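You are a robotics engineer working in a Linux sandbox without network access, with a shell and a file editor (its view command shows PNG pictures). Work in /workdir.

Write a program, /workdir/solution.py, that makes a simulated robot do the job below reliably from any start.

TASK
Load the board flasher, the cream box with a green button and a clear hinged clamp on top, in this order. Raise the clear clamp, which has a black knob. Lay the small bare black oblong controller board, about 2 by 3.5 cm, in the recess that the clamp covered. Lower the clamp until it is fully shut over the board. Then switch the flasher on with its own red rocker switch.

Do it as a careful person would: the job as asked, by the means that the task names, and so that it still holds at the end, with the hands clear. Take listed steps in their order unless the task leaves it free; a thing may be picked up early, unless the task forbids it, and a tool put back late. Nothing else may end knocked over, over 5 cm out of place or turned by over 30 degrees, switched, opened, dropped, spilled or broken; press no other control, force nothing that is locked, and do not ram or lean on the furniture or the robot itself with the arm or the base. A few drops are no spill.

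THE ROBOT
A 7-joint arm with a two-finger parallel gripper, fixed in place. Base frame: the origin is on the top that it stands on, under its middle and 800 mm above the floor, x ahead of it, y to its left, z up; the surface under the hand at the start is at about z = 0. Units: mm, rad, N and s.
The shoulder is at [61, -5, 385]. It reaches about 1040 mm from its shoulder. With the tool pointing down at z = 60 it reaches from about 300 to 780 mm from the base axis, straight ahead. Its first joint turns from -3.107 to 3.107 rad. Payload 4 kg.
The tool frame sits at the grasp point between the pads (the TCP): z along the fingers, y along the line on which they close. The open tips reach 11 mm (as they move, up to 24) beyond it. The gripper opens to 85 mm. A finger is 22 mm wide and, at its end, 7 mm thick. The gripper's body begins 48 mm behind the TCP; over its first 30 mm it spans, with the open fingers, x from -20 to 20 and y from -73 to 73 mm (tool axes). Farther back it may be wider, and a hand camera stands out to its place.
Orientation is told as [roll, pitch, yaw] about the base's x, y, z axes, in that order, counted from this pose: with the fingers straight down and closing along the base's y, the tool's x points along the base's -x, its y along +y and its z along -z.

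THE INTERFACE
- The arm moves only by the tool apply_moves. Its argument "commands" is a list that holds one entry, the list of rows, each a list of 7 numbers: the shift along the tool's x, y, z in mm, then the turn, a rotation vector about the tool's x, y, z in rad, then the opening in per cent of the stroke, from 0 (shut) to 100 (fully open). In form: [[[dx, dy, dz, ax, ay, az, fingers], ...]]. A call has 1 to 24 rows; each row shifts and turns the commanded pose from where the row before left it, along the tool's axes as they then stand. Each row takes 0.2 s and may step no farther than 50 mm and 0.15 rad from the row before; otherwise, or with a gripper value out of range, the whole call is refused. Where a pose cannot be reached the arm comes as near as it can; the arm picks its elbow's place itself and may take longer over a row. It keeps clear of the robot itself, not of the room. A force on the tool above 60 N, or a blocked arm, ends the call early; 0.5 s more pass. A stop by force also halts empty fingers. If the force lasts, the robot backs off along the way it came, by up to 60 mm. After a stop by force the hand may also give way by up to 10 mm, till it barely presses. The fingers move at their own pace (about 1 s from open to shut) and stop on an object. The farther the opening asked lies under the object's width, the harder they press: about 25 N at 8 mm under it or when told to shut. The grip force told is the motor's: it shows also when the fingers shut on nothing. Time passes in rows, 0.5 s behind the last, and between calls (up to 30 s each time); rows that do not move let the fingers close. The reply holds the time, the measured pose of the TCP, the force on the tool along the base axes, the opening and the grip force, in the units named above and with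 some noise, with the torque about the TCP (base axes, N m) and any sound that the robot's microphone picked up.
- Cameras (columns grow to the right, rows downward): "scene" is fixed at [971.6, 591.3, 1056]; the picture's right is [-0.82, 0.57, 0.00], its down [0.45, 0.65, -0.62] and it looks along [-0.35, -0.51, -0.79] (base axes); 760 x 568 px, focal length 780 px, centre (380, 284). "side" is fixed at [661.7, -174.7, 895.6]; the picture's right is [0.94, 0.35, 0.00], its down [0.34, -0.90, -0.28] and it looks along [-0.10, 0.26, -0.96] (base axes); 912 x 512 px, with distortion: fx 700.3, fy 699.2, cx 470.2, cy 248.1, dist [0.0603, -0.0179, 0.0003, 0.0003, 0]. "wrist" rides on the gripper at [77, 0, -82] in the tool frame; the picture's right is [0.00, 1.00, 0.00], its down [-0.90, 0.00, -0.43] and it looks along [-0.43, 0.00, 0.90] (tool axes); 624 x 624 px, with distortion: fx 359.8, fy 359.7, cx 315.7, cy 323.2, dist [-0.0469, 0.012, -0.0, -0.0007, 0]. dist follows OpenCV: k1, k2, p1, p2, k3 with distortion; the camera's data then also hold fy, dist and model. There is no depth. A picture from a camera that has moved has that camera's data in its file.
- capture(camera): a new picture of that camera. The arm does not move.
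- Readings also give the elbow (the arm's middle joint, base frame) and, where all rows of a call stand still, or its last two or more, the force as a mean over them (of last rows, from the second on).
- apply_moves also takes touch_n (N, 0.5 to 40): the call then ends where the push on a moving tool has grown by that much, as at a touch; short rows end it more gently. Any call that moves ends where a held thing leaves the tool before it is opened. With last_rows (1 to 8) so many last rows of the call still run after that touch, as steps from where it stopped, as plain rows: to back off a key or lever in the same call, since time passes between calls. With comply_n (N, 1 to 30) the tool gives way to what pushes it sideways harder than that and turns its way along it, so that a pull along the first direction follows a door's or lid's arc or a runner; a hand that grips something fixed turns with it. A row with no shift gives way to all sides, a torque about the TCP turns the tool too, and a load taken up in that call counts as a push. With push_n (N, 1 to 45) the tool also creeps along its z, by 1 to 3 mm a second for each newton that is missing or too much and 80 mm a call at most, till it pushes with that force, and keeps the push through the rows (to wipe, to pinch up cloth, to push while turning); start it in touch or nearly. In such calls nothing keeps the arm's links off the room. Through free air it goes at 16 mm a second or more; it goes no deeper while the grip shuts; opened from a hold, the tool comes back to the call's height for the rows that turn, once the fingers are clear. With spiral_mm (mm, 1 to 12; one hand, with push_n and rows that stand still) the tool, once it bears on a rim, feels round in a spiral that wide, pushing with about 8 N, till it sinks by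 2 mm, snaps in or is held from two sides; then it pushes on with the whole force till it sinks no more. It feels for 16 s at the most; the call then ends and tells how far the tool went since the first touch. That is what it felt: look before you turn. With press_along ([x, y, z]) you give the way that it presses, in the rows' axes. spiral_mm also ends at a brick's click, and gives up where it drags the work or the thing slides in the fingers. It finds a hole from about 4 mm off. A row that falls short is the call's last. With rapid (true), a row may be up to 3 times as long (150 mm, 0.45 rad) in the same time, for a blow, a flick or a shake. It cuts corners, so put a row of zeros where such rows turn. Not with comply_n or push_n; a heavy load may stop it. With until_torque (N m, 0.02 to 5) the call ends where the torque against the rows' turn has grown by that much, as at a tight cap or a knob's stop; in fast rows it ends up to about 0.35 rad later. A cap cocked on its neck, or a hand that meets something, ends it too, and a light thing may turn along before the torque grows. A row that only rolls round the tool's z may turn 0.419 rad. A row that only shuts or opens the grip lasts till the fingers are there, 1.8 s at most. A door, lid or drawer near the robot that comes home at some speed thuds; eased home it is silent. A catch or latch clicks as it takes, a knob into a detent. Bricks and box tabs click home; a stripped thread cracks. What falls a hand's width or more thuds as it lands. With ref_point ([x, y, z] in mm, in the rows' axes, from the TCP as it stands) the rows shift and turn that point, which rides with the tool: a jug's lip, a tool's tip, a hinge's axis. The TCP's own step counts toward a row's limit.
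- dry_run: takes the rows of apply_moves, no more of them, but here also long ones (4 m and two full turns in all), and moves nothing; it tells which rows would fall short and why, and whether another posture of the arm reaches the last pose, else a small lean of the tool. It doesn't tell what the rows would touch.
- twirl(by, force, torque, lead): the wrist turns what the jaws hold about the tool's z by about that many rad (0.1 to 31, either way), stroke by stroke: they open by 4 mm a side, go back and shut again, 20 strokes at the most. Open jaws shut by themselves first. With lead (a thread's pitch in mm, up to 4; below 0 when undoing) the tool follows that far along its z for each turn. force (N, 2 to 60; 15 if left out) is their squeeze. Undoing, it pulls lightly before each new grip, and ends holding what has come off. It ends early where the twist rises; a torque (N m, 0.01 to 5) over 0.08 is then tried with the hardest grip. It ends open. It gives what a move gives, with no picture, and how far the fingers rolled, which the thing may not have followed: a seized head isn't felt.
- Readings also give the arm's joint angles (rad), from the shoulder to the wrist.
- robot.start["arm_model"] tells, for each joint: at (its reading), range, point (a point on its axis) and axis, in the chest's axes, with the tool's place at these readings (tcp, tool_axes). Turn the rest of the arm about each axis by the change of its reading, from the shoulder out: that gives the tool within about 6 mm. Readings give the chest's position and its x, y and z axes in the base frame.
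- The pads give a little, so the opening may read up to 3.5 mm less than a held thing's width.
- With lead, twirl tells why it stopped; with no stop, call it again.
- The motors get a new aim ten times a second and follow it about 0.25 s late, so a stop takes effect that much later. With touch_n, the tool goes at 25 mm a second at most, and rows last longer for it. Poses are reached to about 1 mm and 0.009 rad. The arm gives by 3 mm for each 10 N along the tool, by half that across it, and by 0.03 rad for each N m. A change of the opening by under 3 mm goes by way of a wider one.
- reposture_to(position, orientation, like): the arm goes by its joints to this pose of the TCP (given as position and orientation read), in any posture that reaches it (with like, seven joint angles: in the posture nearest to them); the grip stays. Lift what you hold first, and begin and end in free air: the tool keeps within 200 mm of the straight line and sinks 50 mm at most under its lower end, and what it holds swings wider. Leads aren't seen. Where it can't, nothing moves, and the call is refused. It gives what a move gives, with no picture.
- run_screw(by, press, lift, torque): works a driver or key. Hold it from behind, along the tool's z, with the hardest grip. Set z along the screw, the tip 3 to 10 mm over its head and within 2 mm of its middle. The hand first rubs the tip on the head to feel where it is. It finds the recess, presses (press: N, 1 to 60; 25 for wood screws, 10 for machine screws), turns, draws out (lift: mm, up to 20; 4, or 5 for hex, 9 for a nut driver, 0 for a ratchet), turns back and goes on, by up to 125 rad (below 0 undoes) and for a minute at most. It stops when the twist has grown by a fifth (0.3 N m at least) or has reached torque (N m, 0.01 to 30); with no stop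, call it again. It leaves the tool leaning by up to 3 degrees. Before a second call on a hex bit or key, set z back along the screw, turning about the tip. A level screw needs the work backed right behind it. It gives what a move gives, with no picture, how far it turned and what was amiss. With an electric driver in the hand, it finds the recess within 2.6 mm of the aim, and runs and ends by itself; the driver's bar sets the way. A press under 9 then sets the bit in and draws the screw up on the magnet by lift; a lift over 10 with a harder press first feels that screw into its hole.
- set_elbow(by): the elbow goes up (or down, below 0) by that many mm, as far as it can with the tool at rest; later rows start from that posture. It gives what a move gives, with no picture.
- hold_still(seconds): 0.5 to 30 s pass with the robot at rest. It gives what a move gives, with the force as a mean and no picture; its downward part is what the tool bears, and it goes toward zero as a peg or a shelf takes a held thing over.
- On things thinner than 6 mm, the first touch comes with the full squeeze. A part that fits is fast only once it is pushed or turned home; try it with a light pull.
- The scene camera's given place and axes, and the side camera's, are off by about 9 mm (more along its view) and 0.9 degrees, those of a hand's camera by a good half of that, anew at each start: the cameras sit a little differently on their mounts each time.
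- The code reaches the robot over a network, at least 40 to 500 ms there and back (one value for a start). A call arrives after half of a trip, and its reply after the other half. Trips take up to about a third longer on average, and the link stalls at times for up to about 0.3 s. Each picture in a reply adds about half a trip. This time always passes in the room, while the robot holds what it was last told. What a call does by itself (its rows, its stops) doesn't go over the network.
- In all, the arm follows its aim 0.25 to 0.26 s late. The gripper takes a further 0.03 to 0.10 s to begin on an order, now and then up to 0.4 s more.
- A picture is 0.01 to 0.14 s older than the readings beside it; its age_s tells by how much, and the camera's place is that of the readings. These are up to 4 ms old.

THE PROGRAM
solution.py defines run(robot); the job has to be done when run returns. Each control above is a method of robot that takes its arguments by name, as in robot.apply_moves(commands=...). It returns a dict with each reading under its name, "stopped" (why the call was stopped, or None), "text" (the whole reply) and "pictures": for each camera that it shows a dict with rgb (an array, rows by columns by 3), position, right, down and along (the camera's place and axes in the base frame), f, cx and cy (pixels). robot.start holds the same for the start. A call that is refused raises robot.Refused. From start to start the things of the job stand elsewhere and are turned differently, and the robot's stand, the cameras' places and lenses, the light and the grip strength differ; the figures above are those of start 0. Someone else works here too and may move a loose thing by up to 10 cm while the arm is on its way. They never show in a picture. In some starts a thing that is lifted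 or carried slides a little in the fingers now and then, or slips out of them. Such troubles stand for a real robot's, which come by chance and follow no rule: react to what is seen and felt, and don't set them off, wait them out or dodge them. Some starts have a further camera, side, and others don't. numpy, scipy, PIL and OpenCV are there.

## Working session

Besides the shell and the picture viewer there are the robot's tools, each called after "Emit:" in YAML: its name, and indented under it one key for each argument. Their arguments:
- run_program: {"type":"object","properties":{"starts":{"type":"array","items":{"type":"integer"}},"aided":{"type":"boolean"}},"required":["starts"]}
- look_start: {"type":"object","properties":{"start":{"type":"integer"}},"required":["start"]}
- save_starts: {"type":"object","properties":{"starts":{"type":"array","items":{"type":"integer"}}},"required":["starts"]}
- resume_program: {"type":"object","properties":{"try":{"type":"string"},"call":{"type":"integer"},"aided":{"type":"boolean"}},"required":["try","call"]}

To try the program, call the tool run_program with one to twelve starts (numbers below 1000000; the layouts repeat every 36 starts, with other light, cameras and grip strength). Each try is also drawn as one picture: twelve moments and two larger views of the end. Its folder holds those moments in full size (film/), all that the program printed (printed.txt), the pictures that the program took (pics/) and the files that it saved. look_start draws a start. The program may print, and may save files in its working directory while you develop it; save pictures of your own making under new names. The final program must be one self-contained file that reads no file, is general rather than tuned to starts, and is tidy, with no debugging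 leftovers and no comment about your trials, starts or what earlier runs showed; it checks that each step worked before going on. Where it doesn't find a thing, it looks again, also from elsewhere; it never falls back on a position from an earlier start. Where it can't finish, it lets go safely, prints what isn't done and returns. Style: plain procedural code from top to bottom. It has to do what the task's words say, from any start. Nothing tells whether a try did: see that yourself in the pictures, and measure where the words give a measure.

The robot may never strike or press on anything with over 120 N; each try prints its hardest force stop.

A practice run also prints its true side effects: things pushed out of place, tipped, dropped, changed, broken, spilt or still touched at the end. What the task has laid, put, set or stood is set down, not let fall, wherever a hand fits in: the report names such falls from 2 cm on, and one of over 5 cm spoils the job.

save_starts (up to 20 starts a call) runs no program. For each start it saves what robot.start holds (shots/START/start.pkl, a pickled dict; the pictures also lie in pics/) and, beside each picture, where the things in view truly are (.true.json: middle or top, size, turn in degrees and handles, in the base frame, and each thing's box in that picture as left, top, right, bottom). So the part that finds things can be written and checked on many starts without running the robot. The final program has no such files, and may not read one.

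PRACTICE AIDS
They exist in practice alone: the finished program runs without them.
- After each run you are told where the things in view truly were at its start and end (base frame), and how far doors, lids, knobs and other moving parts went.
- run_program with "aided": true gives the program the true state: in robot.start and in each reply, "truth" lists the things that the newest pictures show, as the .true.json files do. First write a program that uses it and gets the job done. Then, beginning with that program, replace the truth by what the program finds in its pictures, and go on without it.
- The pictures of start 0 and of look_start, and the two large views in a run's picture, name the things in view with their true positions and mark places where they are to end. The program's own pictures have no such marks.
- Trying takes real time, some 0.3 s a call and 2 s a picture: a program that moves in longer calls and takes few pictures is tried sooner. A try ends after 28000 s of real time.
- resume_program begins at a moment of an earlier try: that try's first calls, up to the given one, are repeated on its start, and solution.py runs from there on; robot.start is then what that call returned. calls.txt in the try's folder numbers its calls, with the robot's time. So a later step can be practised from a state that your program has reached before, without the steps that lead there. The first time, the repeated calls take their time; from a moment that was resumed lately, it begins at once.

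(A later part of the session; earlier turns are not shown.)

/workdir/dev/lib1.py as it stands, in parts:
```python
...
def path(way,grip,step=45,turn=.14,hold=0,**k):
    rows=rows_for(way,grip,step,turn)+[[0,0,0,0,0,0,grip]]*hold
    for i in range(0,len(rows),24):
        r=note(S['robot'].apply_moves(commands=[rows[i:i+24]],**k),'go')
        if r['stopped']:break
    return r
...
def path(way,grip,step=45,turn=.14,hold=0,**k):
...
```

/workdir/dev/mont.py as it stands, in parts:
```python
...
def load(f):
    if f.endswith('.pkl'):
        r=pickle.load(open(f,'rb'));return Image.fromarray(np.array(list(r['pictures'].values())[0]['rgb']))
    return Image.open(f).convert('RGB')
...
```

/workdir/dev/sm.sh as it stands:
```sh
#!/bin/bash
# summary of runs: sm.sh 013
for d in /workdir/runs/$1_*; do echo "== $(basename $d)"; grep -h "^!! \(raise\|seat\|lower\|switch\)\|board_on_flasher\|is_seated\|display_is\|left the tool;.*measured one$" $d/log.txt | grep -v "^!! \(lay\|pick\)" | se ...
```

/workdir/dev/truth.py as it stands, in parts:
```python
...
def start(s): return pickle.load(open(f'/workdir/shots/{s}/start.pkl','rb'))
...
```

View /workdir/runs/030_start640/film.png

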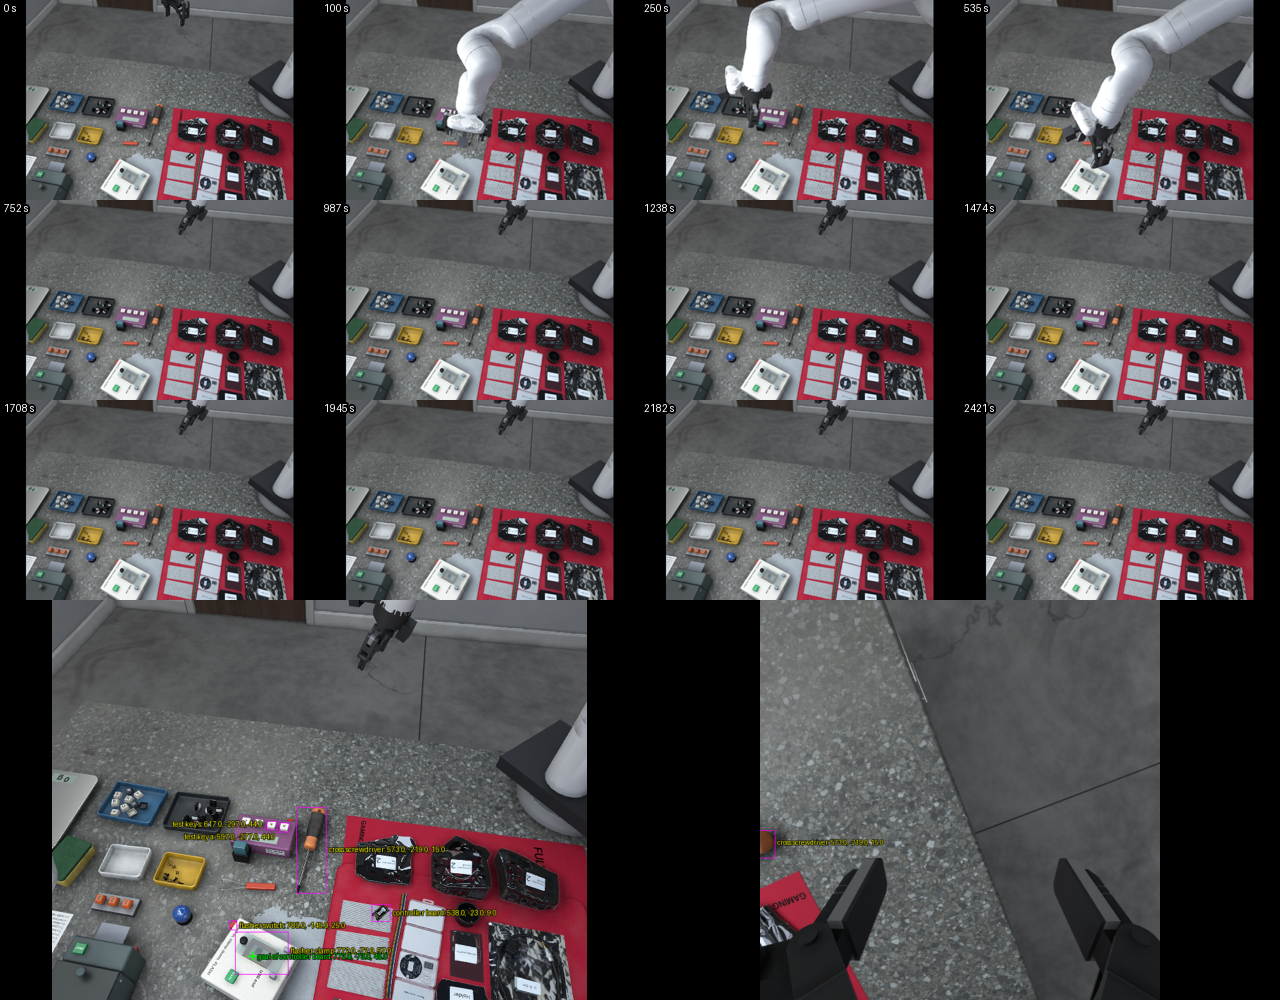

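```bash
cd /workdir/runs/030_start640 && python3 -c "
import cv2,numpy as np,glob
fs=sorted(glob.glob('pics/*_wrist.png'))[1:7]
print(fs)
im=[cv2.imread(f) for f in fs]
cv2.imwrite('/workdir/dev/m0.png',np.vstack([np.hstack(im[:3]),np.hstack(im[3:6])]))
"; grep mount log.txt
```

```text
['pics/011_wrist.png', 'pics/014_wrist.png', 'pics/018_wrist.png', 'pics/020_wrist.png', 'pics/023_wrist.png', 'pics/027_wrist.png']
 = calibrate_mount True
mount [-1.71 -3.02  3.48  0.01 -0.01 -0.  ] cpu 70.681557319
```

View /workdir/dev/m0.png

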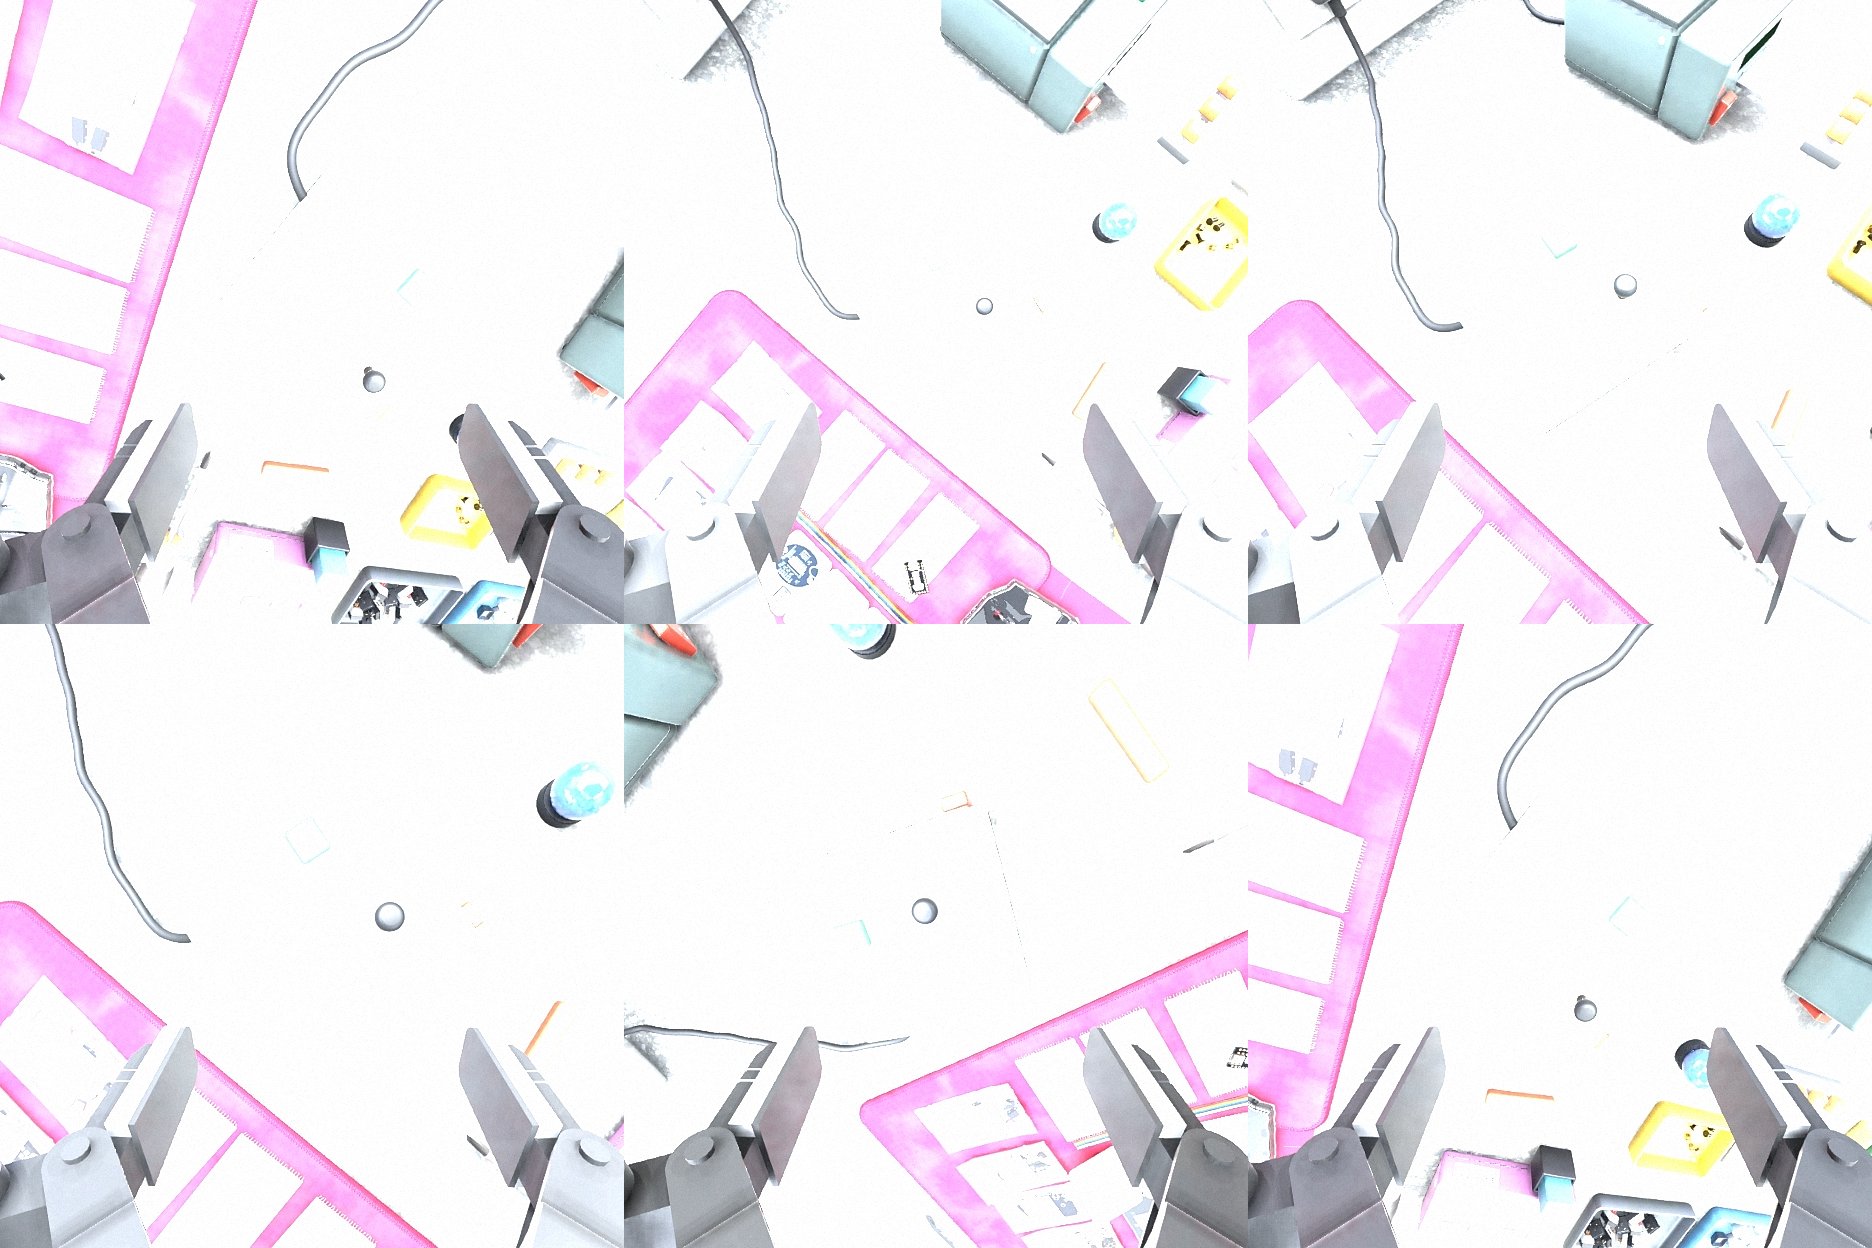

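```bash
cd /workdir/runs/030_start640 && python3 -c "
import cv2,numpy as np,glob
fs=sorted(glob.glob('pics/*_wrist.png'),key=lambda f:int(f.split('/')[1].split('_')[0]))
print(len(fs))
for f in fs[:24]+fs[-8:]:
    im=cv2.imread(f); print(f,np.median(im),np.mean(im.min(axis=2)>245).round(2), im[560:600,20:80].mean().round(1))
sel=[fs[0],fs[11],fs[13],fs[15],fs[16],fs[-1]]
im=[cv2.imread(f) for f in sel]
cv2.imwrite('/workdir/dev/m0.png',cv2.resize(np.vstack([np.hstack(im[:3]),np.hstack(im[3:6])]),None,fx=0.7,fy=0.7,interpolation=cv2.INTER_AREA))
"; cat pics/000_wrist.json; cat pics/011_wrist.json
cd /workdir; python3 -c "
import cv2,numpy as np,glob
for d in sorted(glob.glob('runs/02[5-9]*')+glob.glob('runs/030*')):
    fs=sorted(glob.glob(d+'/pics/*_wrist.png'))
    if len(fs)<3: continue
    a,b=cv2.imread(fs[0]),cv2.imread(fs[2])
    print(d,'start med',np.median(a),'mean',a.mean().round(),'| later med',np.median(b),'sat',np.mean(b.min(axis=2)>245).round(3))
"
```

```text
485
pics/000_wrist.png 254.0 0.81 145.8
pics/011_wrist.png 254.0 0.72 153.7
pics/014_wrist.png 254.0 0.77 238.8
pics/018_wrist.png 254.0 0.81 232.0
pics/020_wrist.png 254.0 0.8 212.9
pics/023_wrist.png 254.0 0.78 164.2
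pics/027_wrist.png 254.0 0.72 151.3
pics/030_wrist.png 254.0 0.77 236.6
pics/032_wrist.png 254.0 0.8 230.5
pics/034_wrist.png 254.0 0.8 214.3
pics/038_wrist.png 254.0 0.77 164.8
pics/043_wrist.png 254.0 0.81 222.4
pics/046_wrist.png 254.0 0.64 230.9
pics/050_wrist.png 254.0 0.78 245.6
pics/052_wrist.png 254.0 0.8 174.6
pics/056_wrist.png 254.0 0.87 150.9
pics/060_wrist.png 254.0 0.87 158.7
pics/068_wrist.png 254.0 0.69 161.9
pics/072_wrist.png 254.0 0.76 235.5
pics/074_wrist.png 254.0 0.73 176.8
pics/078_wrist.png 254.0 0.65 137.1
pics/080_wrist.png 254.0 0.78 239.8
pics/083_wrist.png 254.0 0.73 168.1
pics/086_wrist.png 254.0 0.77 206.5
pics/1517_wrist.png 254.0 0.8 243.3
pics/1520_wrist.png 254.0 0.74 174.8
pics/1523_wrist.png 254.0 0.78 214.7
pics/1526_wrist.png 254.0 0.65 233.6
pics/1528_wrist.png 254.0 0.75 240.2
pics/1531_wrist.png 254.0 0.79 163.4
pics/1534_wrist.png 254.0 0.87 150.6
pics/1537_wrist.png 254.0 0.87 153.2
{"position": [259.2, -419.9, 406.0], "right": [-0.001, 1.0, 0.0004], "down": [0.9026, 0.0008, 0.4307], "along": [0.4307, 0.0008, -0.9026], "f": 359.8, "cx": 315.7, "cy": 323.2, "fy": 359.7, "dist": [-0.0469, 0.012, -0.0, -0.0007, 0], "model": "radial", "age_s": 0.029}{"position": [774.9, 22.1, 244.4], "right": [0.9256, -0.3518, 0.1396], "down": [-0.378, -0.84, 0.3894], "along": [-0.0198, -0.4132, -0.9104], "f": 359.8, "cx": 315.7, "cy": 323.2, "fy": 359.7, "dist": [-0.0469, 0.012, -0.0, -0.0007, 0], "model": "radial", "age_s": 0.027}runs/025_start103 start med 75.0 mean 74.0 | later med 76.0 sat 0.0
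runs/025_start107 start med 101.0 mean 104.0 | later med 103.0 sat 0.001
runs/025_start72 start med 94.0 mean 99.0 | later med 106.0 sat 0.008
runs/025_start74 start med 75.0 mean 89.0 | later med 87.0 sat 0.0
runs/025_start76 start med 114.0 mean 114.0 | later med 106.0 sat 0.007
runs/025_start78 start med 66.0 mean 78.0 | later med 81.0 sat 0.0
runs/025_start81 start med 80.0 mean 83.0 | later med 91.0 sat 0.0
runs/025_start82 start med 85.0 mean 92.0 | later med 83.0 sat 0.0
runs/025_start87 start med 102.0 mean 98.0 | later med 111.0 sat 0.035
runs/025_start88 start med 98.0 mean 100.0 | later med 90.0 sat 0.003
runs/025_start92 start med 136.0 mean 138.0 | later med 133.0 sat 0.069
runs/028_start101 start med 95.0 mean 91.0 | later med 91.0 sat 0.009
runs/028_start107 start med 101.0 mean 104.0 | later med 105.0 sat 0.004
runs/028_start284 start med 110.0 mean 110.0 | later med 118.0 sat 0.002
runs/028_start82 start med 85.0 mean 92.0 | later med 87.0 sat 0.0
runs/028_start92 start med 136.0 mean 138.0 | later med 141.0 sat 0.073
runs/029_start104 start med 70.0 mean 75.0 | later med 91.0 sat 0.0
runs/029_start284 start med 110.0 mean 110.0 | later med 122.0 sat 0.006
runs/029_start320 start med 95.0 mean 96.0 | later med 133.0 sat 0.017
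runs/029_start536 start med 70.0 mean 75.0 | later med 96.0 sat 0.0
runs/030_start613 start med 100.0 mean 96.0 | later med 97.0 sat 0.003
runs/030_start624 start med 84.0 mean 90.0 | later med 90.0 sat 0.0
runs/030_start625 start med 88.0 mean 88.0 | later med 95.0 sat 0.0
runs/030_start630 start med 110.0 mean 106.0 | later med 115.0 sat 0.019
runs/030_start633 start med 99.0 mean 107.0 | later med 111.0 sat 0.017
runs/030_start634 start med 93.0 mean 97.0 | later med 103.0 sat 0.0
runs/030_start635 start med 107.0 mean 109.0 | later med 103.0 sat 0.0
runs/030_start636 start med 107.0 mean 104.0 | later med 137.0 sat 0.041
runs/030_start639 start med 78.0 mean 76.0 | later med 80.0 sat 0.0
runs/030_start640 start med 254.0 mean 239.0 | later med 254.0 sat 0.773
runs/030_start645 start med 104.0 mean 103.0 | later med 104.0 sat 0.022
runs/030_start646 start med 87.0 mean 92.0 | later med 88.0 sat 0.0
```

View /workdir/dev/m0.png

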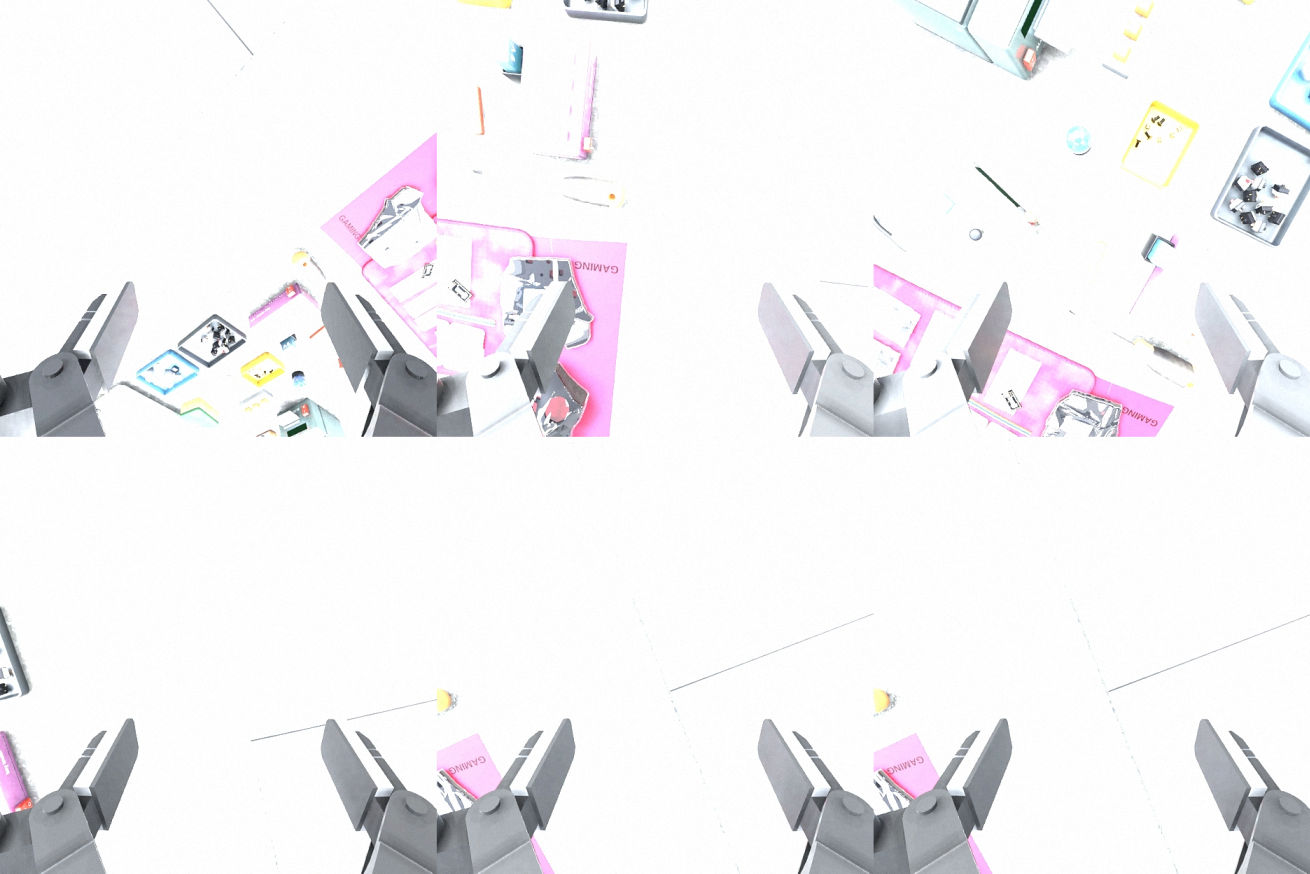

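```bash
cd /workdir; ls shots | sort -n | tr '\n' ' '; cat > dev/t41.py <<'E'
import cv2,numpy as np,glob,os,sys
ds=sorted(glob.glob('/workdir/shots/*'),key=lambda d:int(os.path.basename(d)))
for d in ds:
    n=int(os.path.basename(d))
    if n<int(sys.argv[1]): continue
    s=''
    for c in ('wrist','scene','side'):
        f=glob.glob(d+f'/pics/*_{c}.png')
        if f:
            a=cv2.imread(f[0]); s+=f' {c} {np.median(a):.0f}/{np.mean(a.min(axis=2)>245):.2f}'
    print(n,n%36,s)
E
python3 dev/t41.py 0
```

```text
0 1 2 3 4 5 6 7 8 9 10 11 12 13 14 15 16 17 18 19 20 21 22 23 24 25 26 27 28 29 30 31 32 33 34 35 124 140 160 176 196 212 232 248 268 284 304 320 340 356 376 392 428 464 500 536 0 0  wrist 85/0.00 scene 79/0.00 side 101/0.00
1 1  wrist 90/0.00 scene 105/0.00 side 92/0.00
2 2  wrist 86/0.00 scene 97/0.01 side 99/0.00
3 3  wrist 101/0.02 scene 87/0.00 side 107/0.02
4 4  wrist 102/0.04 scene 87/0.00 side 85/0.00
5 5  wrist 95/0.00 scene 104/0.03 side 97/0.00
6 6  wrist 75/0.00 scene 74/0.00 side 91/0.00
7 7  wrist 88/0.00 scene 93/0.02 side 80/0.00
8 8  wrist 74/0.00 scene 102/0.03 side 103/0.01
9 9  wrist 104/0.01 scene 120/0.01 side 120/0.02
10 10  wrist 109/0.02 scene 90/0.00 side 99/0.00
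11 11  wrist 82/0.00 scene 88/0.02 side 77/0.00
12 12  wrist 90/0.00 scene 86/0.00 side 114/0.01
13 13  wrist 99/0.00 scene 104/0.01 side 94/0.00
14 14  wrist 104/0.00 scene 110/0.02 side 115/0.02
15 15  wrist 96/0.01 scene 83/0.00 side 87/0.00
16 16  wrist 88/0.00 scene 87/0.00 side 89/0.00
17 17  wrist 120/0.04 scene 114/0.03 side 105/0.00
18 18  wrist 100/0.02 scene 87/0.00 side 98/0.00
19 19  wrist 99/0.00 scene 102/0.00 side 113/0.00
20 20  wrist 97/0.04 scene 99/0.00 side 114/0.00
21 21  wrist 89/0.00 scene 100/0.00 side 98/0.00
22 22  wrist 76/0.00 scene 101/0.02 side 88/0.00
23 23  wrist 80/0.00 scene 82/0.00 side 103/0.02
24 24  wrist 78/0.01 scene 72/0.00 side 76/0.00
25 25  wrist 90/0.04 scene 104/0.01 side 99/0.00
26 26  wrist 72/0.00 scene 99/0.01 side 93/0.00
27 27  wrist 96/0.00 scene 99/0.00 side 101/0.00
28 28  wrist 87/0.00 scene 104/0.03 side 97/0.02
29 29  wrist 100/0.02 scene 108/0.03 side 111/0.00
30 30  wrist 104/0.00 scene 98/0.01 side 101/0.00
31 31  wrist 81/0.00 scene 79/0.00 side 78/0.00
32 32  wrist 99/0.00 scene 106/0.01 side 123/0.01
33 33  wrist 90/0.00 scene 101/0.01 side 99/0.00
34 34  wrist 89/0.03 scene 84/0.00 side 84/0.00
35 35  wrist 85/0.00 scene 91/0.00 side 91/0.00
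124 16  wrist 77/0.01 scene 85/0.00 side 98/0.00
140 32  wrist 101/0.00 scene 107/0.02 side 119/0.01
160 16  wrist 93/0.01 scene 88/0.01 side 102/0.00
176 32  wrist 103/0.03 scene 108/0.01 side 106/0.00
196 16  wrist 103/0.00 scene 120/0.02 side 104/0.00
212 32  wrist 69/0.00 scene 95/0.00 side 104/0.00
232 16  wrist 109/0.04 scene 106/0.02 side 94/0.00
248 32  wrist 101/0.00 scene 96/0.00 side 106/0.01
268 16  wrist 76/0.03 scene 97/0.00 side 104/0.00
284 32  wrist 110/0.02 scene 106/0.02 side 127/0.00
304 16  wrist 56/0.00 scene 86/0.00 side 90/0.00
320 32  wrist 95/0.00 scene 113/0.01 side 115/0.01
340 16  wrist 87/0.00 scene 81/0.00 side 105/0.00
356 32  wrist 82/0.00 scene 79/0.00 side 101/0.00
376 16  wrist 96/0.00 scene 92/0.02 side 84/0.00
392 32  wrist 81/0.00 scene 95/0.00 side 106/0.01
428 32  wrist 98/0.00 scene 100/0.00 side 97/0.00
464 32  wrist 100/0.02 scene 125/0.02 side 129/0.01
500 32  wrist 87/0.00 scene 90/0.01 side 88/0.00
536 32  wrist 70/0.00 scene 80/0.00 side 99/0.00
```

Emit:
save_starts:
  starts: [64,100,136,172,208,244,280,316,352,388,424,460,496,532,568,604,676,712,748,784]

```text
shots/64: start.pkl, pics/000_scene.true.json, pics/000_wrist.true.json, pics/000_side.true.json
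shots/100: start.pkl, pics/000_scene.true.json, pics/000_wrist.true.json, pics/000_side.true.json
shots/136: start.pkl, pics/000_scene.true.json, pics/000_wrist.true.json, pics/000_side.true.json
shots/172: start.pkl, pics/000_scene.true.json, pics/000_wrist.true.json, pics/000_side.true.json
shots/208: start.pkl, pics/000_scene.true.json, pics/000_wrist.true.json, pics/000_side.true.json
shots/244: start.pkl, pics/000_scene.true.json, pics/000_wrist.true.json, pics/000_side.true.json
shots/280: start.pkl, pics/000_scene.true.json, pics/000_wrist.true.json, pics/000_side.true.json
shots/316: start.pkl, pics/000_scene.true.json, pics/000_wrist.true.json, pics/000_side.true.json
shots/352: start.pkl, pics/000_scene.true.json, pics/000_wrist.true.json, pics/000_side.true.json
shots/388: start.pkl, pics/000_scene.true.json, pics/000_wrist.true.json, pics/000_side.true.json
shots/424: start.pkl, pics/000_scene.true.json, pics/000_wrist.true.json, pics/000_side.true.json
shots/460: start.pkl, pics/000_scene.true.json, pics/000_wrist.true.json, pics/000_side.true.json
shots/496: start.pkl, pics/000_scene.true.json, pics/000_wrist.true.json, pics/000_side.true.json
shots/532: start.pkl, pics/000_scene.true.json, pics/000_wrist.true.json, pics/000_side.true.json
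shots/568: start.pkl, pics/000_scene.true.json, pics/000_wrist.true.json, pics/000_side.true.json
shots/604: start.pkl, pics/000_scene.true.json, pics/000_wrist.true.json, pics/000_side.true.json
shots/676: start.pkl, pics/000_scene.true.json, pics/000_wrist.true.json, pics/000_side.true.json
shots/712: start.pkl, pics/000_scene.true.json, pics/000_wrist.true.json, pics/000_side.true.json
shots/748: start.pkl, pics/000_scene.true.json, pics/000_wrist.true.json, pics/000_side.true.json
shots/784: start.pkl, pics/000_scene.true.json, pics/000_wrist.true.json, pics/000_side.true.json
```

```bash
cd /workdir; python3 dev/t41.py 36 | grep " 28 "; python3 - <<'E'
import pickle,glob,numpy as np
for n in [28,64,100,136,172,208,244,280,316,352,388,424,460,496,532,568,604,676,712,748,784]:
    s=pickle.load(open(f'/workdir/shots/{n}/start.pkl','rb'))
    print(n,s['position'],s['orientation'],np.round(s['joint angles'],2),s['pictures']['wrist']['position'])
E
head -5 runs/030_start640/calls.txt; grep -n "#3 " runs/030_start640/log.txt
```

```text
64 28  wrist 79/0.00 scene 95/0.02 side 89/0.00
100 28  wrist 72/0.00 scene 102/0.00 side 96/0.00
136 28  wrist 82/0.00 scene 94/0.00 side 87/0.00
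172 28  wrist 102/0.02 scene 105/0.00 side 120/0.01
208 28  wrist 102/0.01 scene 104/0.00 side 120/0.03
244 28  wrist 78/0.01 scene 97/0.01 side 90/0.00
280 28  wrist 93/0.01 scene 86/0.00 side 107/0.01
316 28  wrist 85/0.00 scene 98/0.02 side 100/0.00
352 28  wrist 121/0.03 scene 108/0.01 side 111/0.03
388 28  wrist 78/0.00 scene 83/0.00 side 87/0.00
424 28  wrist 94/0.00 scene 98/0.00 side 91/0.00
460 28  wrist 78/0.00 scene 89/0.00 side 71/0.00
496 28  wrist 83/0.00 scene 85/0.00 side 87/0.00
532 28  wrist 88/0.00 scene 101/0.02 side 110/0.00
568 28  wrist 101/0.00 scene 94/0.01 side 114/0.02
604 28  wrist 98/0.01 scene 92/0.00 side 113/0.02
676 28  wrist 65/0.00 scene 73/0.00 side 66/0.00
712 28  wrist 84/0.00 scene 97/0.00 side 91/0.00
748 28  wrist 90/0.01 scene 89/0.00 side 102/0.01
784 28  wrist 75/0.00 scene 77/0.00 side 82/0.00
28 [405.6, -337.5, 349.9] [0.0, 0.0, 0.0] [-0.71  0.46  0.1   1.45 -0.05  1.24 -2.33] [ 327.8 -336.8  431.4]
64 [536.5, -87.6, 345.4] [0.0, 0.0, 0.0] [ 0.34  0.56  0.86  1.47 -0.43  1.31 -2.58] [458.9 -88.  427.1]
100 [481.3, 313.8, 325.4] [0.0, 0.0, 0.0] [ 0.52  0.59 -0.2   1.33  0.12  1.24  2.41] [404.4 314.4 407.5]
136 [540.3, -57.5, 331.5] [0.0, 0.0, 0.0] [ 0.42  0.58  0.89  1.5  -0.46  1.28 -2.62] [464.  -56.9 413.5]
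172 [502.9, -206.1, 328.5] [0.0, 0.0, 0.002] [-0.04  0.53  0.64  1.49 -0.33  1.23 -2.42] [ 426.2 -206.7  410.3]
208 [446.9, -308.6, 352.0] [0.0, 0.0, 0.0] [-0.52  0.48  0.25  1.4  -0.12  1.27 -2.36] [ 369.8 -309.   433.7]
244 [449.9, 176.5, 297.8] [0.0, 0.0, 0.0] [-0.03  0.48 -0.65  1.72  0.33  1.06  2.41] [373.1 175.5 379.5]
280 [492.2, -230.0, 366.1] [0.0, 0.0, 0.002] [-0.14  0.49  0.58  1.4  -0.27  1.32 -2.42] [ 414.9 -230.8  447.9]
316 [469.4, -290.5, 294.5] [0.0, 0.0, 0.002] [-0.44  0.56  0.29  1.49 -0.17  1.12 -2.38] [ 391.9 -290.9  376.1]
352 [480.4, 253.1, 349.1] [0.002, 0.0, 0.0] [ 0.26  0.52 -0.45  1.41  0.23  1.27  2.41] [404.  254.  431.3]
388 [290.2, -330.6, 269.7] [0.0, 0.0, 0.0] [-0.93  0.38  0.05  1.86 -0.02  0.9  -2.15] [ 212.7 -330.3  351.8]
424 [467.6, 276.8, 336.0] [0.0, 0.0, 0.0] [ 0.35  0.53 -0.4   1.43  0.21  1.23  2.38] [389.9 276.5 417.7]
460 [450.0, -304.3, 355.1] [0.0, -0.002, 0.002] [-0.45  0.49  0.35  1.4  -0.17  1.28 -2.33] [ 372.9 -303.3  436.7]
496 [469.6, -272.8, 354.0] [0.002, -0.002, 0.0] [-0.36  0.48  0.37  1.41 -0.18  1.28 -2.4 ] [ 393.1 -273.3  435.6]
532 [380.5, -297.4, 266.9] [0.0, 0.0, 0.0] [-0.68  0.45  0.1   1.76 -0.06  0.94 -2.34] [ 303.8 -296.6  348.6]
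568 [548.1, -217.4, 263.1] [0.0, 0.0, 0.0] [-0.12  0.69  0.54  1.42 -0.37  1.13 -2.44] [ 470.9 -216.3  344.8]
604 [541.4, -158.9, 345.9] [0.0, 0.0, 0.0] [ 0.18  0.62  0.88  1.39 -0.47  1.36 -2.43] [ 464.3 -158.1  428.1]
676 [450.6, 92.0, 366.6] [0.0, 0.0, 0.0] [-0.36  0.36 -0.81  1.66  0.28  1.23  2.63] [373.   91.5 448.4]
712 [435.6, 325.3, 281.2] [0.0, 0.0, 0.0] [ 0.6   0.56 -0.18  1.52  0.11  1.07  2.34] [358.7 325.9 362.9]
748 [520.6, 155.5, 259.4] [0.0, 0.0, 0.0] [-0.12  0.68 -0.73  1.57  0.5   1.08  2.4 ] [443.1 155.5 341.2]
784 [411.4, -297.3, 286.5] [0.0, 0.0, 0.0] [-0.55  0.48  0.23  1.65 -0.12  1.03 -2.33] [ 334.3 -296.5  368.4]
1 0.1 s capture
2 0.3 s capture
3 1.6 s apply_moves
4 9.5 s apply_moves
5 13.1 s apply_moves
6:   #3 t1.6 [336.2, -419.1, 324.0] [0.0, 0.0, 0.0] F[0.29, 0.11, -0.27] w85.0 q[-0.96  0.52  0.06  1.43 -0.03  1.19 -2.12] 
```

Emit:
save_starts:
  starts: [5000,5001,5002,5003,5004,5005,5006,5007,5008,5009,5010,5011,5012,5013,5014,5015,5016,5017,5018,5019]

```text
shots/5000: start.pkl, pics/000_scene.true.json, pics/000_wrist.true.json, pics/000_side.true.json
shots/5001: start.pkl, pics/000_scene.true.json, pics/000_wrist.true.json, pics/000_side.true.json
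shots/5002: start.pkl, pics/000_scene.true.json, pics/000_wrist.true.json, pics/000_side.true.json
shots/5003: start.pkl, pics/000_scene.true.json, pics/000_wrist.true.json, pics/000_side.true.json
shots/5004: start.pkl, pics/000_scene.true.json, pics/000_wrist.true.json, pics/000_side.true.json
shots/5005: start.pkl, pics/000_scene.true.json, pics/000_wrist.true.json, pics/000_side.true.json
shots/5006: start.pkl, pics/000_scene.true.json, pics/000_wrist.true.json, pics/000_side.true.json
shots/5007: start.pkl, pics/000_scene.true.json, pics/000_wrist.true.json, pics/000_side.true.json
shots/5008: start.pkl, pics/000_scene.true.json, pics/000_wrist.true.json, pics/000_side.true.json
shots/5009: start.pkl, pics/000_scene.true.json, pics/000_wrist.true.json, pics/000_side.true.json
shots/5010: start.pkl, pics/000_scene.true.json, pics/000_wrist.true.json, pics/000_side.true.json
shots/5011: start.pkl, pics/000_scene.true.json, pics/000_wrist.true.json, pics/000_side.true.json
shots/5012: start.pkl, pics/000_scene.true.json, pics/000_wrist.true.json, pics/000_side.true.json
shots/5013: start.pkl, pics/000_scene.true.json, pics/000_wrist.true.json, pics/000_side.true.json
shots/5014: start.pkl, pics/000_scene.true.json, pics/000_wrist.true.json, pics/000_side.true.json
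shots/5015: start.pkl, pics/000_scene.true.json, pics/000_wrist.true.json, pics/000_side.true.json
shots/5016: start.pkl, pics/000_scene.true.json, pics/000_wrist.true.json, pics/000_side.true.json
shots/5017: start.pkl, pics/000_scene.true.json, pics/000_wrist.true.json, pics/000_side.true.json
shots/5018: start.pkl, pics/000_scene.true.json, pics/000_wrist.true.json, pics/000_side.true.json
shots/5019: start.pkl, pics/000_scene.true.json, pics/000_wrist.true.json, pics/000_side.true.json
```

Emit:
save_starts:
  starts: [5020,5021,5022,5023,5024,5025,5026,5027,5028,5029,5030,5031,5032,5033,5034,5035,5036,5037,5038,5039]

```text
shots/5020: start.pkl, pics/000_scene.true.json, pics/000_wrist.true.json, pics/000_side.true.json
shots/5021: start.pkl, pics/000_scene.true.json, pics/000_wrist.true.json, pics/000_side.true.json
shots/5022: start.pkl, pics/000_scene.true.json, pics/000_wrist.true.json, pics/000_side.true.json
shots/5023: start.pkl, pics/000_scene.true.json, pics/000_wrist.true.json, pics/000_side.true.json
shots/5024: start.pkl, pics/000_scene.true.json, pics/000_wrist.true.json, pics/000_side.true.json
shots/5025: start.pkl, pics/000_scene.true.json, pics/000_wrist.true.json, pics/000_side.true.json
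shots/5026: start.pkl, pics/000_scene.true.json, pics/000_wrist.true.json, pics/000_side.true.json
shots/5027: start.pkl, pics/000_scene.true.json, pics/000_wrist.true.json, pics/000_side.true.json
shots/5028: start.pkl, pics/000_scene.true.json, pics/000_wrist.true.json, pics/000_side.true.json
shots/5029: start.pkl, pics/000_scene.true.json, pics/000_wrist.true.json, pics/000_side.true.json
shots/5030: start.pkl, pics/000_scene.true.json, pics/000_wrist.true.json, pics/000_side.true.json
shots/5031: start.pkl, pics/000_scene.true.json, pics/000_wrist.true.json, pics/000_side.true.json
shots/5032: start.pkl, pics/000_scene.true.json, pics/000_wrist.true.json, pics/000_side.true.json
shots/5033: start.pkl, pics/000_scene.true.json, pics/000_wrist.true.json, pics/000_side.true.json
shots/5034: start.pkl, pics/000_scene.true.json, pics/000_wrist.true.json, pics/000_side.true.json
shots/5035: start.pkl, pics/000_scene.true.json, pics/000_wrist.true.json, pics/000_side.true.json
shots/5036: start.pkl, pics/000_scene.true.json, pics/000_wrist.true.json, pics/000_side.true.json
shots/5037: start.pkl, pics/000_scene.true.json, pics/000_wrist.true.json, pics/000_side.true.json
shots/5038: start.pkl, pics/000_scene.true.json, pics/000_wrist.true.json, pics/000_side.true.json
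shots/5039: start.pkl, pics/000_scene.true.json, pics/000_wrist.true.json, pics/000_side.true.json
```

Emit:
save_starts:
  starts: [5040,5041,5042,5043,5044,5045,5046,5047,5048,5049,5050,5051,5052,5053,5054,5055,5056,5057,5058,5059]

```text
shots/5040: start.pkl, pics/000_scene.true.json, pics/000_wrist.true.json, pics/000_side.true.json
shots/5041: start.pkl, pics/000_scene.true.json, pics/000_wrist.true.json, pics/000_side.true.json
shots/5042: start.pkl, pics/000_scene.true.json, pics/000_wrist.true.json, pics/000_side.true.json
shots/5043: start.pkl, pics/000_scene.true.json, pics/000_wrist.true.json, pics/000_side.true.json
shots/5044: start.pkl, pics/000_scene.true.json, pics/000_wrist.true.json, pics/000_side.true.json
shots/5045: start.pkl, pics/000_scene.true.json, pics/000_wrist.true.json, pics/000_side.true.json
shots/5046: start.pkl, pics/000_scene.true.json, pics/000_wrist.true.json, pics/000_side.true.json
shots/5047: start.pkl, pics/000_scene.true.json, pics/000_wrist.true.json, pics/000_side.true.json
shots/5048: start.pkl, pics/000_scene.true.json, pics/000_wrist.true.json, pics/000_side.true.json
shots/5049: start.pkl, pics/000_scene.true.json, pics/000_wrist.true.json, pics/000_side.true.json
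shots/5050: start.pkl, pics/000_scene.true.json, pics/000_wrist.true.json, pics/000_side.true.json
shots/5051: start.pkl, pics/000_scene.true.json, pics/000_wrist.true.json, pics/000_side.true.json
shots/5052: start.pkl, pics/000_scene.true.json, pics/000_wrist.true.json, pics/000_side.true.json
shots/5053: start.pkl, pics/000_scene.true.json, pics/000_wrist.true.json, pics/000_side.true.json
shots/5054: start.pkl, pics/000_scene.true.json, pics/000_wrist.true.json, pics/000_side.true.json
shots/5055: start.pkl, pics/000_scene.true.json, pics/000_wrist.true.json, pics/000_side.true.json
shots/5056: start.pkl, pics/000_scene.true.json, pics/000_wrist.true.json, pics/000_side.true.json
shots/5057: start.pkl, pics/000_scene.true.json, pics/000_wrist.true.json, pics/000_side.true.json
shots/5058: start.pkl, pics/000_scene.true.json, pics/000_wrist.true.json, pics/000_side.true.json
shots/5059: start.pkl, pics/000_scene.true.json, pics/000_wrist.true.json, pics/000_side.true.json
```

Emit:
save_starts:
  starts: [5060,5061,5062,5063,5064,5065,5066,5067,5068,5069,5070,5071,5072,5073,5074,5075,5076,5077,5078,5079]

```text
shots/5060: start.pkl, pics/000_scene.true.json, pics/000_wrist.true.json, pics/000_side.true.json
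shots/5061: start.pkl, pics/000_scene.true.json, pics/000_wrist.true.json, pics/000_side.true.json
shots/5062: start.pkl, pics/000_scene.true.json, pics/000_wrist.true.json, pics/000_side.true.json
shots/5063: start.pkl, pics/000_scene.true.json, pics/000_wrist.true.json, pics/000_side.true.json
shots/5064: start.pkl, pics/000_scene.true.json, pics/000_wrist.true.json, pics/000_side.true.json
shots/5065: start.pkl, pics/000_scene.true.json, pics/000_wrist.true.json, pics/000_side.true.json
shots/5066: start.pkl, pics/000_scene.true.json, pics/000_wrist.true.json, pics/000_side.true.json
shots/5067: start.pkl, pics/000_scene.true.json, pics/000_wrist.true.json, pics/000_side.true.json
shots/5068: start.pkl, pics/000_scene.true.json, pics/000_wrist.true.json, pics/000_side.true.json
shots/5069: start.pkl, pics/000_scene.true.json, pics/000_wrist.true.json, pics/000_side.true.json
shots/5070: start.pkl, pics/000_scene.true.json, pics/000_wrist.true.json, pics/000_side.true.json
shots/5071: start.pkl, pics/000_scene.true.json, pics/000_wrist.true.json, pics/000_side.true.json
shots/5072: start.pkl, pics/000_scene.true.json, pics/000_wrist.true.json, pics/000_side.true.json
shots/5073: start.pkl, pics/000_scene.true.json, pics/000_wrist.true.json, pics/000_side.true.json
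shots/5074: start.pkl, pics/000_scene.true.json, pics/000_wrist.true.json, pics/000_side.true.json
shots/5075: start.pkl, pics/000_scene.true.json, pics/000_wrist.true.json, pics/000_side.true.json
shots/5076: start.pkl, pics/000_scene.true.json, pics/000_wrist.true.json, pics/000_side.true.json
shots/5077: start.pkl, pics/000_scene.true.json, pics/000_wrist.true.json, pics/000_side.true.json
shots/5078: start.pkl, pics/000_scene.true.json, pics/000_wrist.true.json, pics/000_side.true.json
shots/5079: start.pkl, pics/000_scene.true.json, pics/000_wrist.true.json, pics/000_side.true.json
```

Emit:
save_starts:
  starts: [5080,5081,5082,5083,5084,5085,5086,5087,5088,5089,5090,5091,5092,5093,5094,5095,5096,5097,5098,640]

```text
shots/5080: start.pkl, pics/000_scene.true.json, pics/000_wrist.true.json, pics/000_side.true.json
shots/5081: start.pkl, pics/000_scene.true.json, pics/000_wrist.true.json, pics/000_side.true.json
shots/5082: start.pkl, pics/000_scene.true.json, pics/000_wrist.true.json, pics/000_side.true.json
shots/5083: start.pkl, pics/000_scene.true.json, pics/000_wrist.true.json, pics/000_side.true.json
shots/5084: start.pkl, pics/000_scene.true.json, pics/000_wrist.true.json, pics/000_side.true.json
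shots/5085: start.pkl, pics/000_scene.true.json, pics/000_wrist.true.json, pics/000_side.true.json
shots/5086: start.pkl, pics/000_scene.true.json, pics/000_wrist.true.json, pics/000_side.true.json
shots/5087: start.pkl, pics/000_scene.true.json, pics/000_wrist.true.json, pics/000_side.true.json
shots/5088: start.pkl, pics/000_scene.true.json, pics/000_wrist.true.json, pics/000_side.true.json
shots/5089: start.pkl, pics/000_scene.true.json, pics/000_wrist.true.json, pics/000_side.true.json
shots/5090: start.pkl, pics/000_scene.true.json, pics/000_wrist.true.json, pics/000_side.true.json
shots/5091: start.pkl, pics/000_scene.true.json, pics/000_wrist.true.json, pics/000_side.true.json
shots/5092: start.pkl, pics/000_scene.true.json, pics/000_wrist.true.json, pics/000_side.true.json
shots/5093: start.pkl, pics/000_scene.true.json, pics/000_wrist.true.json, pics/000_side.true.json
shots/5094: start.pkl, pics/000_scene.true.json, pics/000_wrist.true.json, pics/000_side.true.json
shots/5095: start.pkl, pics/000_scene.true.json, pics/000_wrist.true.json, pics/000_side.true.json
shots/5096: start.pkl, pics/000_scene.true.json, pics/000_wrist.true.json, pics/000_side.true.json
shots/5097: start.pkl, pics/000_scene.true.json, pics/000_wrist.true.json, pics/000_side.true.json
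shots/5098: start.pkl, pics/000_scene.true.json, pics/000_wrist.true.json, pics/000_side.true.json
shots/640: start.pkl, pics/000_scene.true.json, pics/000_wrist.true.json, pics/000_side.true.json
```

```bash
cd /workdir; python3 dev/t41.py 600 | awk '{split($4,a,"/"); split($6,b,"/"); split($8,c,"/"); n++; if (a[1]>125||a[1]<60||b[1]>130||b[1]<60||c[1]>135||c[1]<60||a[2]>0.06) print} END{print n,"starts"}'
```

```text
640 28  wrist 254/0.81 scene 105/0.02 side 109/0.02
5006 2  wrist 65/0.00 scene 51/0.00 side 73/0.00
5015 11  wrist 60/0.00 scene 58/0.00 side 62/0.00
5034 30  wrist 83/0.00 scene 133/0.03 side 140/0.03
5042 2  wrist 110/0.07 scene 95/0.02 side 151/0.08
5093 17  wrist 94/0.00 scene 108/0.00 side 141/0.01
105 starts
```

```bash
cd /workdir/dev; ./sm.sh 030 | grep -v "^!! raise_clamp the flasher"; python3 t36.py 030 2>&1 | tail -30
```

```text
== 030_start613
 = board_on_flasher [-0.41 -0.76 47.59] rpy [-0.1 0.2 0.3]
 = is_seated True
 = display_is_lit False
 = display_is_lit True
== 030_start624
 = board_on_flasher [ 0.24 -0.05 46.68] rpy [-0.7 -0.5 0.4]
 = is_seated True
!! lower_clamp stopped in row 4: the force on the tool changed by as much as was asked
 = display_is_lit False
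 = display_is_lit True
== 030_start625
 = board_on_flasher [-0.15 -0.18 47.05] rpy [-0.1 0.7 0.2]
 = is_seated True
 = display_is_lit False
 = display_is_lit True
== 030_start630
 = board_on_flasher [ 0.45 -0.44 46.64] rpy [-0.1 0.9 0.3]
 = is_seated True
 = display_is_lit False
 = display_is_lit True
== 030_start633
 = board_on_flasher [ 0.61 0.3 45.73] rpy [0.3 0.5 0.4]
 = is_seated True
 = display_is_lit False
 = display_is_lit True
== 030_start634
 = board_on_flasher [ 0.09 0.7 46.95] rpy [2.1 0.3 0.2]
 = is_seated False
!! seat_board the board does not lie flat in the recess
 = board_on_flasher [-0.12 0.42 47.49] rpy [1.8 0.8 0.3]
 = is_seated False
 = board_on_flasher [ 0.2 -0.66 47.38] rpy [-0.3 1. 1.1]
 = is_seated True
 = display_is_lit False
 = display_is_lit True
== 030_start635
 #45 t127.4 [793.7, -32.6, 99.9] [-0.033, 0.005, 2.129] F[0.44, 0.94, 0.48] w0.0 stopped in row 15: the held thing left the tool
!! seat_board stopped in row 15: the held thing left the tool
!! seat_board the board had to be put right first
 = board_on_flasher [ 0.43 -0.13 46.56] rpy [0.2 0.7 0.1]
 = is_seated True
 = display_is_lit False
 = display_is_lit True
== 030_start636
 = board_on_flasher [-0.17 -0.39 47.13] rpy [-0.3 0.6 0.6]
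 = is_seated True
 = display_is_lit False
 = display_is_lit True
== 030_start639
 = board_on_flasher [ 2.1 0.04 47.8 ] rpy [ 0.4 -10.6 -0.7]
 = is_seated False
!! seat_board the board does not lie flat in the recess
 = board_on_flasher [ 2.12 0.18 47.77] rpy [ 0.3 -10.2 -0.6]
 = is_seated False
 #89 t199.2 [836.3, 11.3, 84.3] [-0.18, -0.22, 0.684] F[0.4, -0.6, 1.3] w0.0 stopped in row 3: the held thing left the tool
!! seat_board stopped in row 3: the held thing left the tool
 = board_on_flasher [ 0.43 -0.43 47.34] rpy [-0.1 0.8 0.4]
 = is_seated True
 = display_is_lit False
 = display_is_lit True
== 030_start640
== 030_start645
 = board_on_flasher [-0.35 -0.43 47.07] rpy [-0.4 0.8 0. ]
 = is_seated True
 = display_is_lit False
 = display_is_lit True
== 030_start646
 = board_on_flasher [ 0.07 -0.34 46.41] rpy [-0.2 0.7 -0. ]
 = is_seated True
 = display_is_lit False
 = display_is_lit True
30 613 tilt  4.3 -7.9 (-0.2, 0.6) z47.8/50.2 F 0.7,-0.1 (-0.4,-1.2) z47.2/49.7 F 0.8, 0.2 (-0.4,-1.3) z47.2/49.7 F 0.3, 0.0 => -0.4 -0.8 47.6 -0.1 0.2 0.3 True
30 624 tilt  4.2 -0.2 ( 0.2, 1.4) z46.9/49.3 F 0.0,-0.3 ( 0.4,-0.1) z45.9/48.4 F 2.1,-0.3 (-0.1,-1.3) z46.2/48.5 F 0.4,-0.2 => 0.2 -0.1 46.7 -0.7 -0.5 0.4 True
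30 625 tilt  4.1 -0.1 ( 0.4, 0.7) z46.4/48.8 F 0.5, 0.3 (-0.4,-0.4) z46.9/49.1 F 2.4,-0.3 (-0.3,-1.7) z46.7/48.9 F 0.6,-0.2 => -0.1 -0.2 47.0 -0.1 0.7 0.2 True
30 630 tilt  4.0  0.3 ( 0.3, 1.1) z45.9/48.2 F 0.6, 0.2 ( 0.6,-0.5) z45.9/48.2 F 1.6, 0.4 ( 0.5,-1.7) z45.9/48.2 F 0.5, 0.3 => 0.5 -0.4 46.6 -0.1 0.9 0.3 True
30 633 tilt  4.1 -0.3 ( 0.3, 1.0) z45.5/47.8 F 0.1, 0.5 ( 0.4,-0.5) z45.6/48.0 F 1.8, 1.0 ( 0.8,-1.3) z45.8/48.0 F 0.6, 0.1 => 0.6 0.3 45.7 0.3 0.5 0.4 True
30 634 tilt  3.9  0.4 (-0.2, 1.4) z46.8/49.0 F-0.3, 1.4 (-0.2, 1.1) z46.5/48.9 F 1.0, 3.9 (-0.6,-1.1) z45.4/47.8 F 0.6, 2.6 => 0.1 0.7 47.0 2.1 0.3 0.2 False
30 634 tilt  3.8  0.7 ( 0.2, 1.3) z47.1/49.2 F 0.1, 0.4 ( 0.5,-1.0) z46.9/49.1 F 1.4,-0.1 ( 0.4,-2.1) z46.9/49.1 F 0.0, 0.2 => 0.2 -0.7 47.4 -0.3 1.0 1.1 True
30 635 tilt  3.9 -1.4 ( 0.6, 1.5) z46.6/48.9 F 0.0, 2.0 ( 0.5,-0.5) z46.2/48.5 F 2.5,-1.0 ( 0.1,-1.0) z46.3/48.3 F 0.2, 0.0 => 0.4 -0.1 46.6 0.2 0.7 0.1 True
30 636 tilt  4.3 -0.2 ( 1.1, 1.6) z46.7/49.2 F-0.4, 1.6 (-0.4,-0.5) z44.6/47.3 F 2.2,-0.2 ( 0.1,-1.9) z45.6/48.3 F 0.4, 0.2 => -0.2 -0.4 47.1 -0.3 0.6 0.6 True
30 639 tilt  3.8 -1.0 ( 1.0, 0.7) z48.3/50.5 F 1.4, 1.4 ( 1.1,-0.7) z48.1/50.5 F 4.3, 1.0 ( 0.8,-2.6) z47.6/50.0 F 0.5, 0.1 => 2.1 0.0 47.8 0.4 -10.6 -0.7 False
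30 645 tilt  4.3 -0.2 ( 0.9, 0.4) z45.7/48.2 F 1.1, 1.8 ( 0.0,-0.7) z46.9/49.3 F 0.2,-0.4 (-0.3,-1.5) z46.6/49.0 F 0.0, 0.1 => -0.3 -0.4 47.1 -0.4 0.8 0.0 True
30 646 tilt  4.2  0.3 ( 0.0, 1.3) z45.9/48.3 F-0.1, 0.2 (-0.1,-0.5) z45.6/48.1 F 1.8,-0.3 (-0.3,-1.5) z45.6/48.1 F 0.3,-0.3 => 0.1 -0.3 46.4 -0.2 0.7 -0.0 True
```

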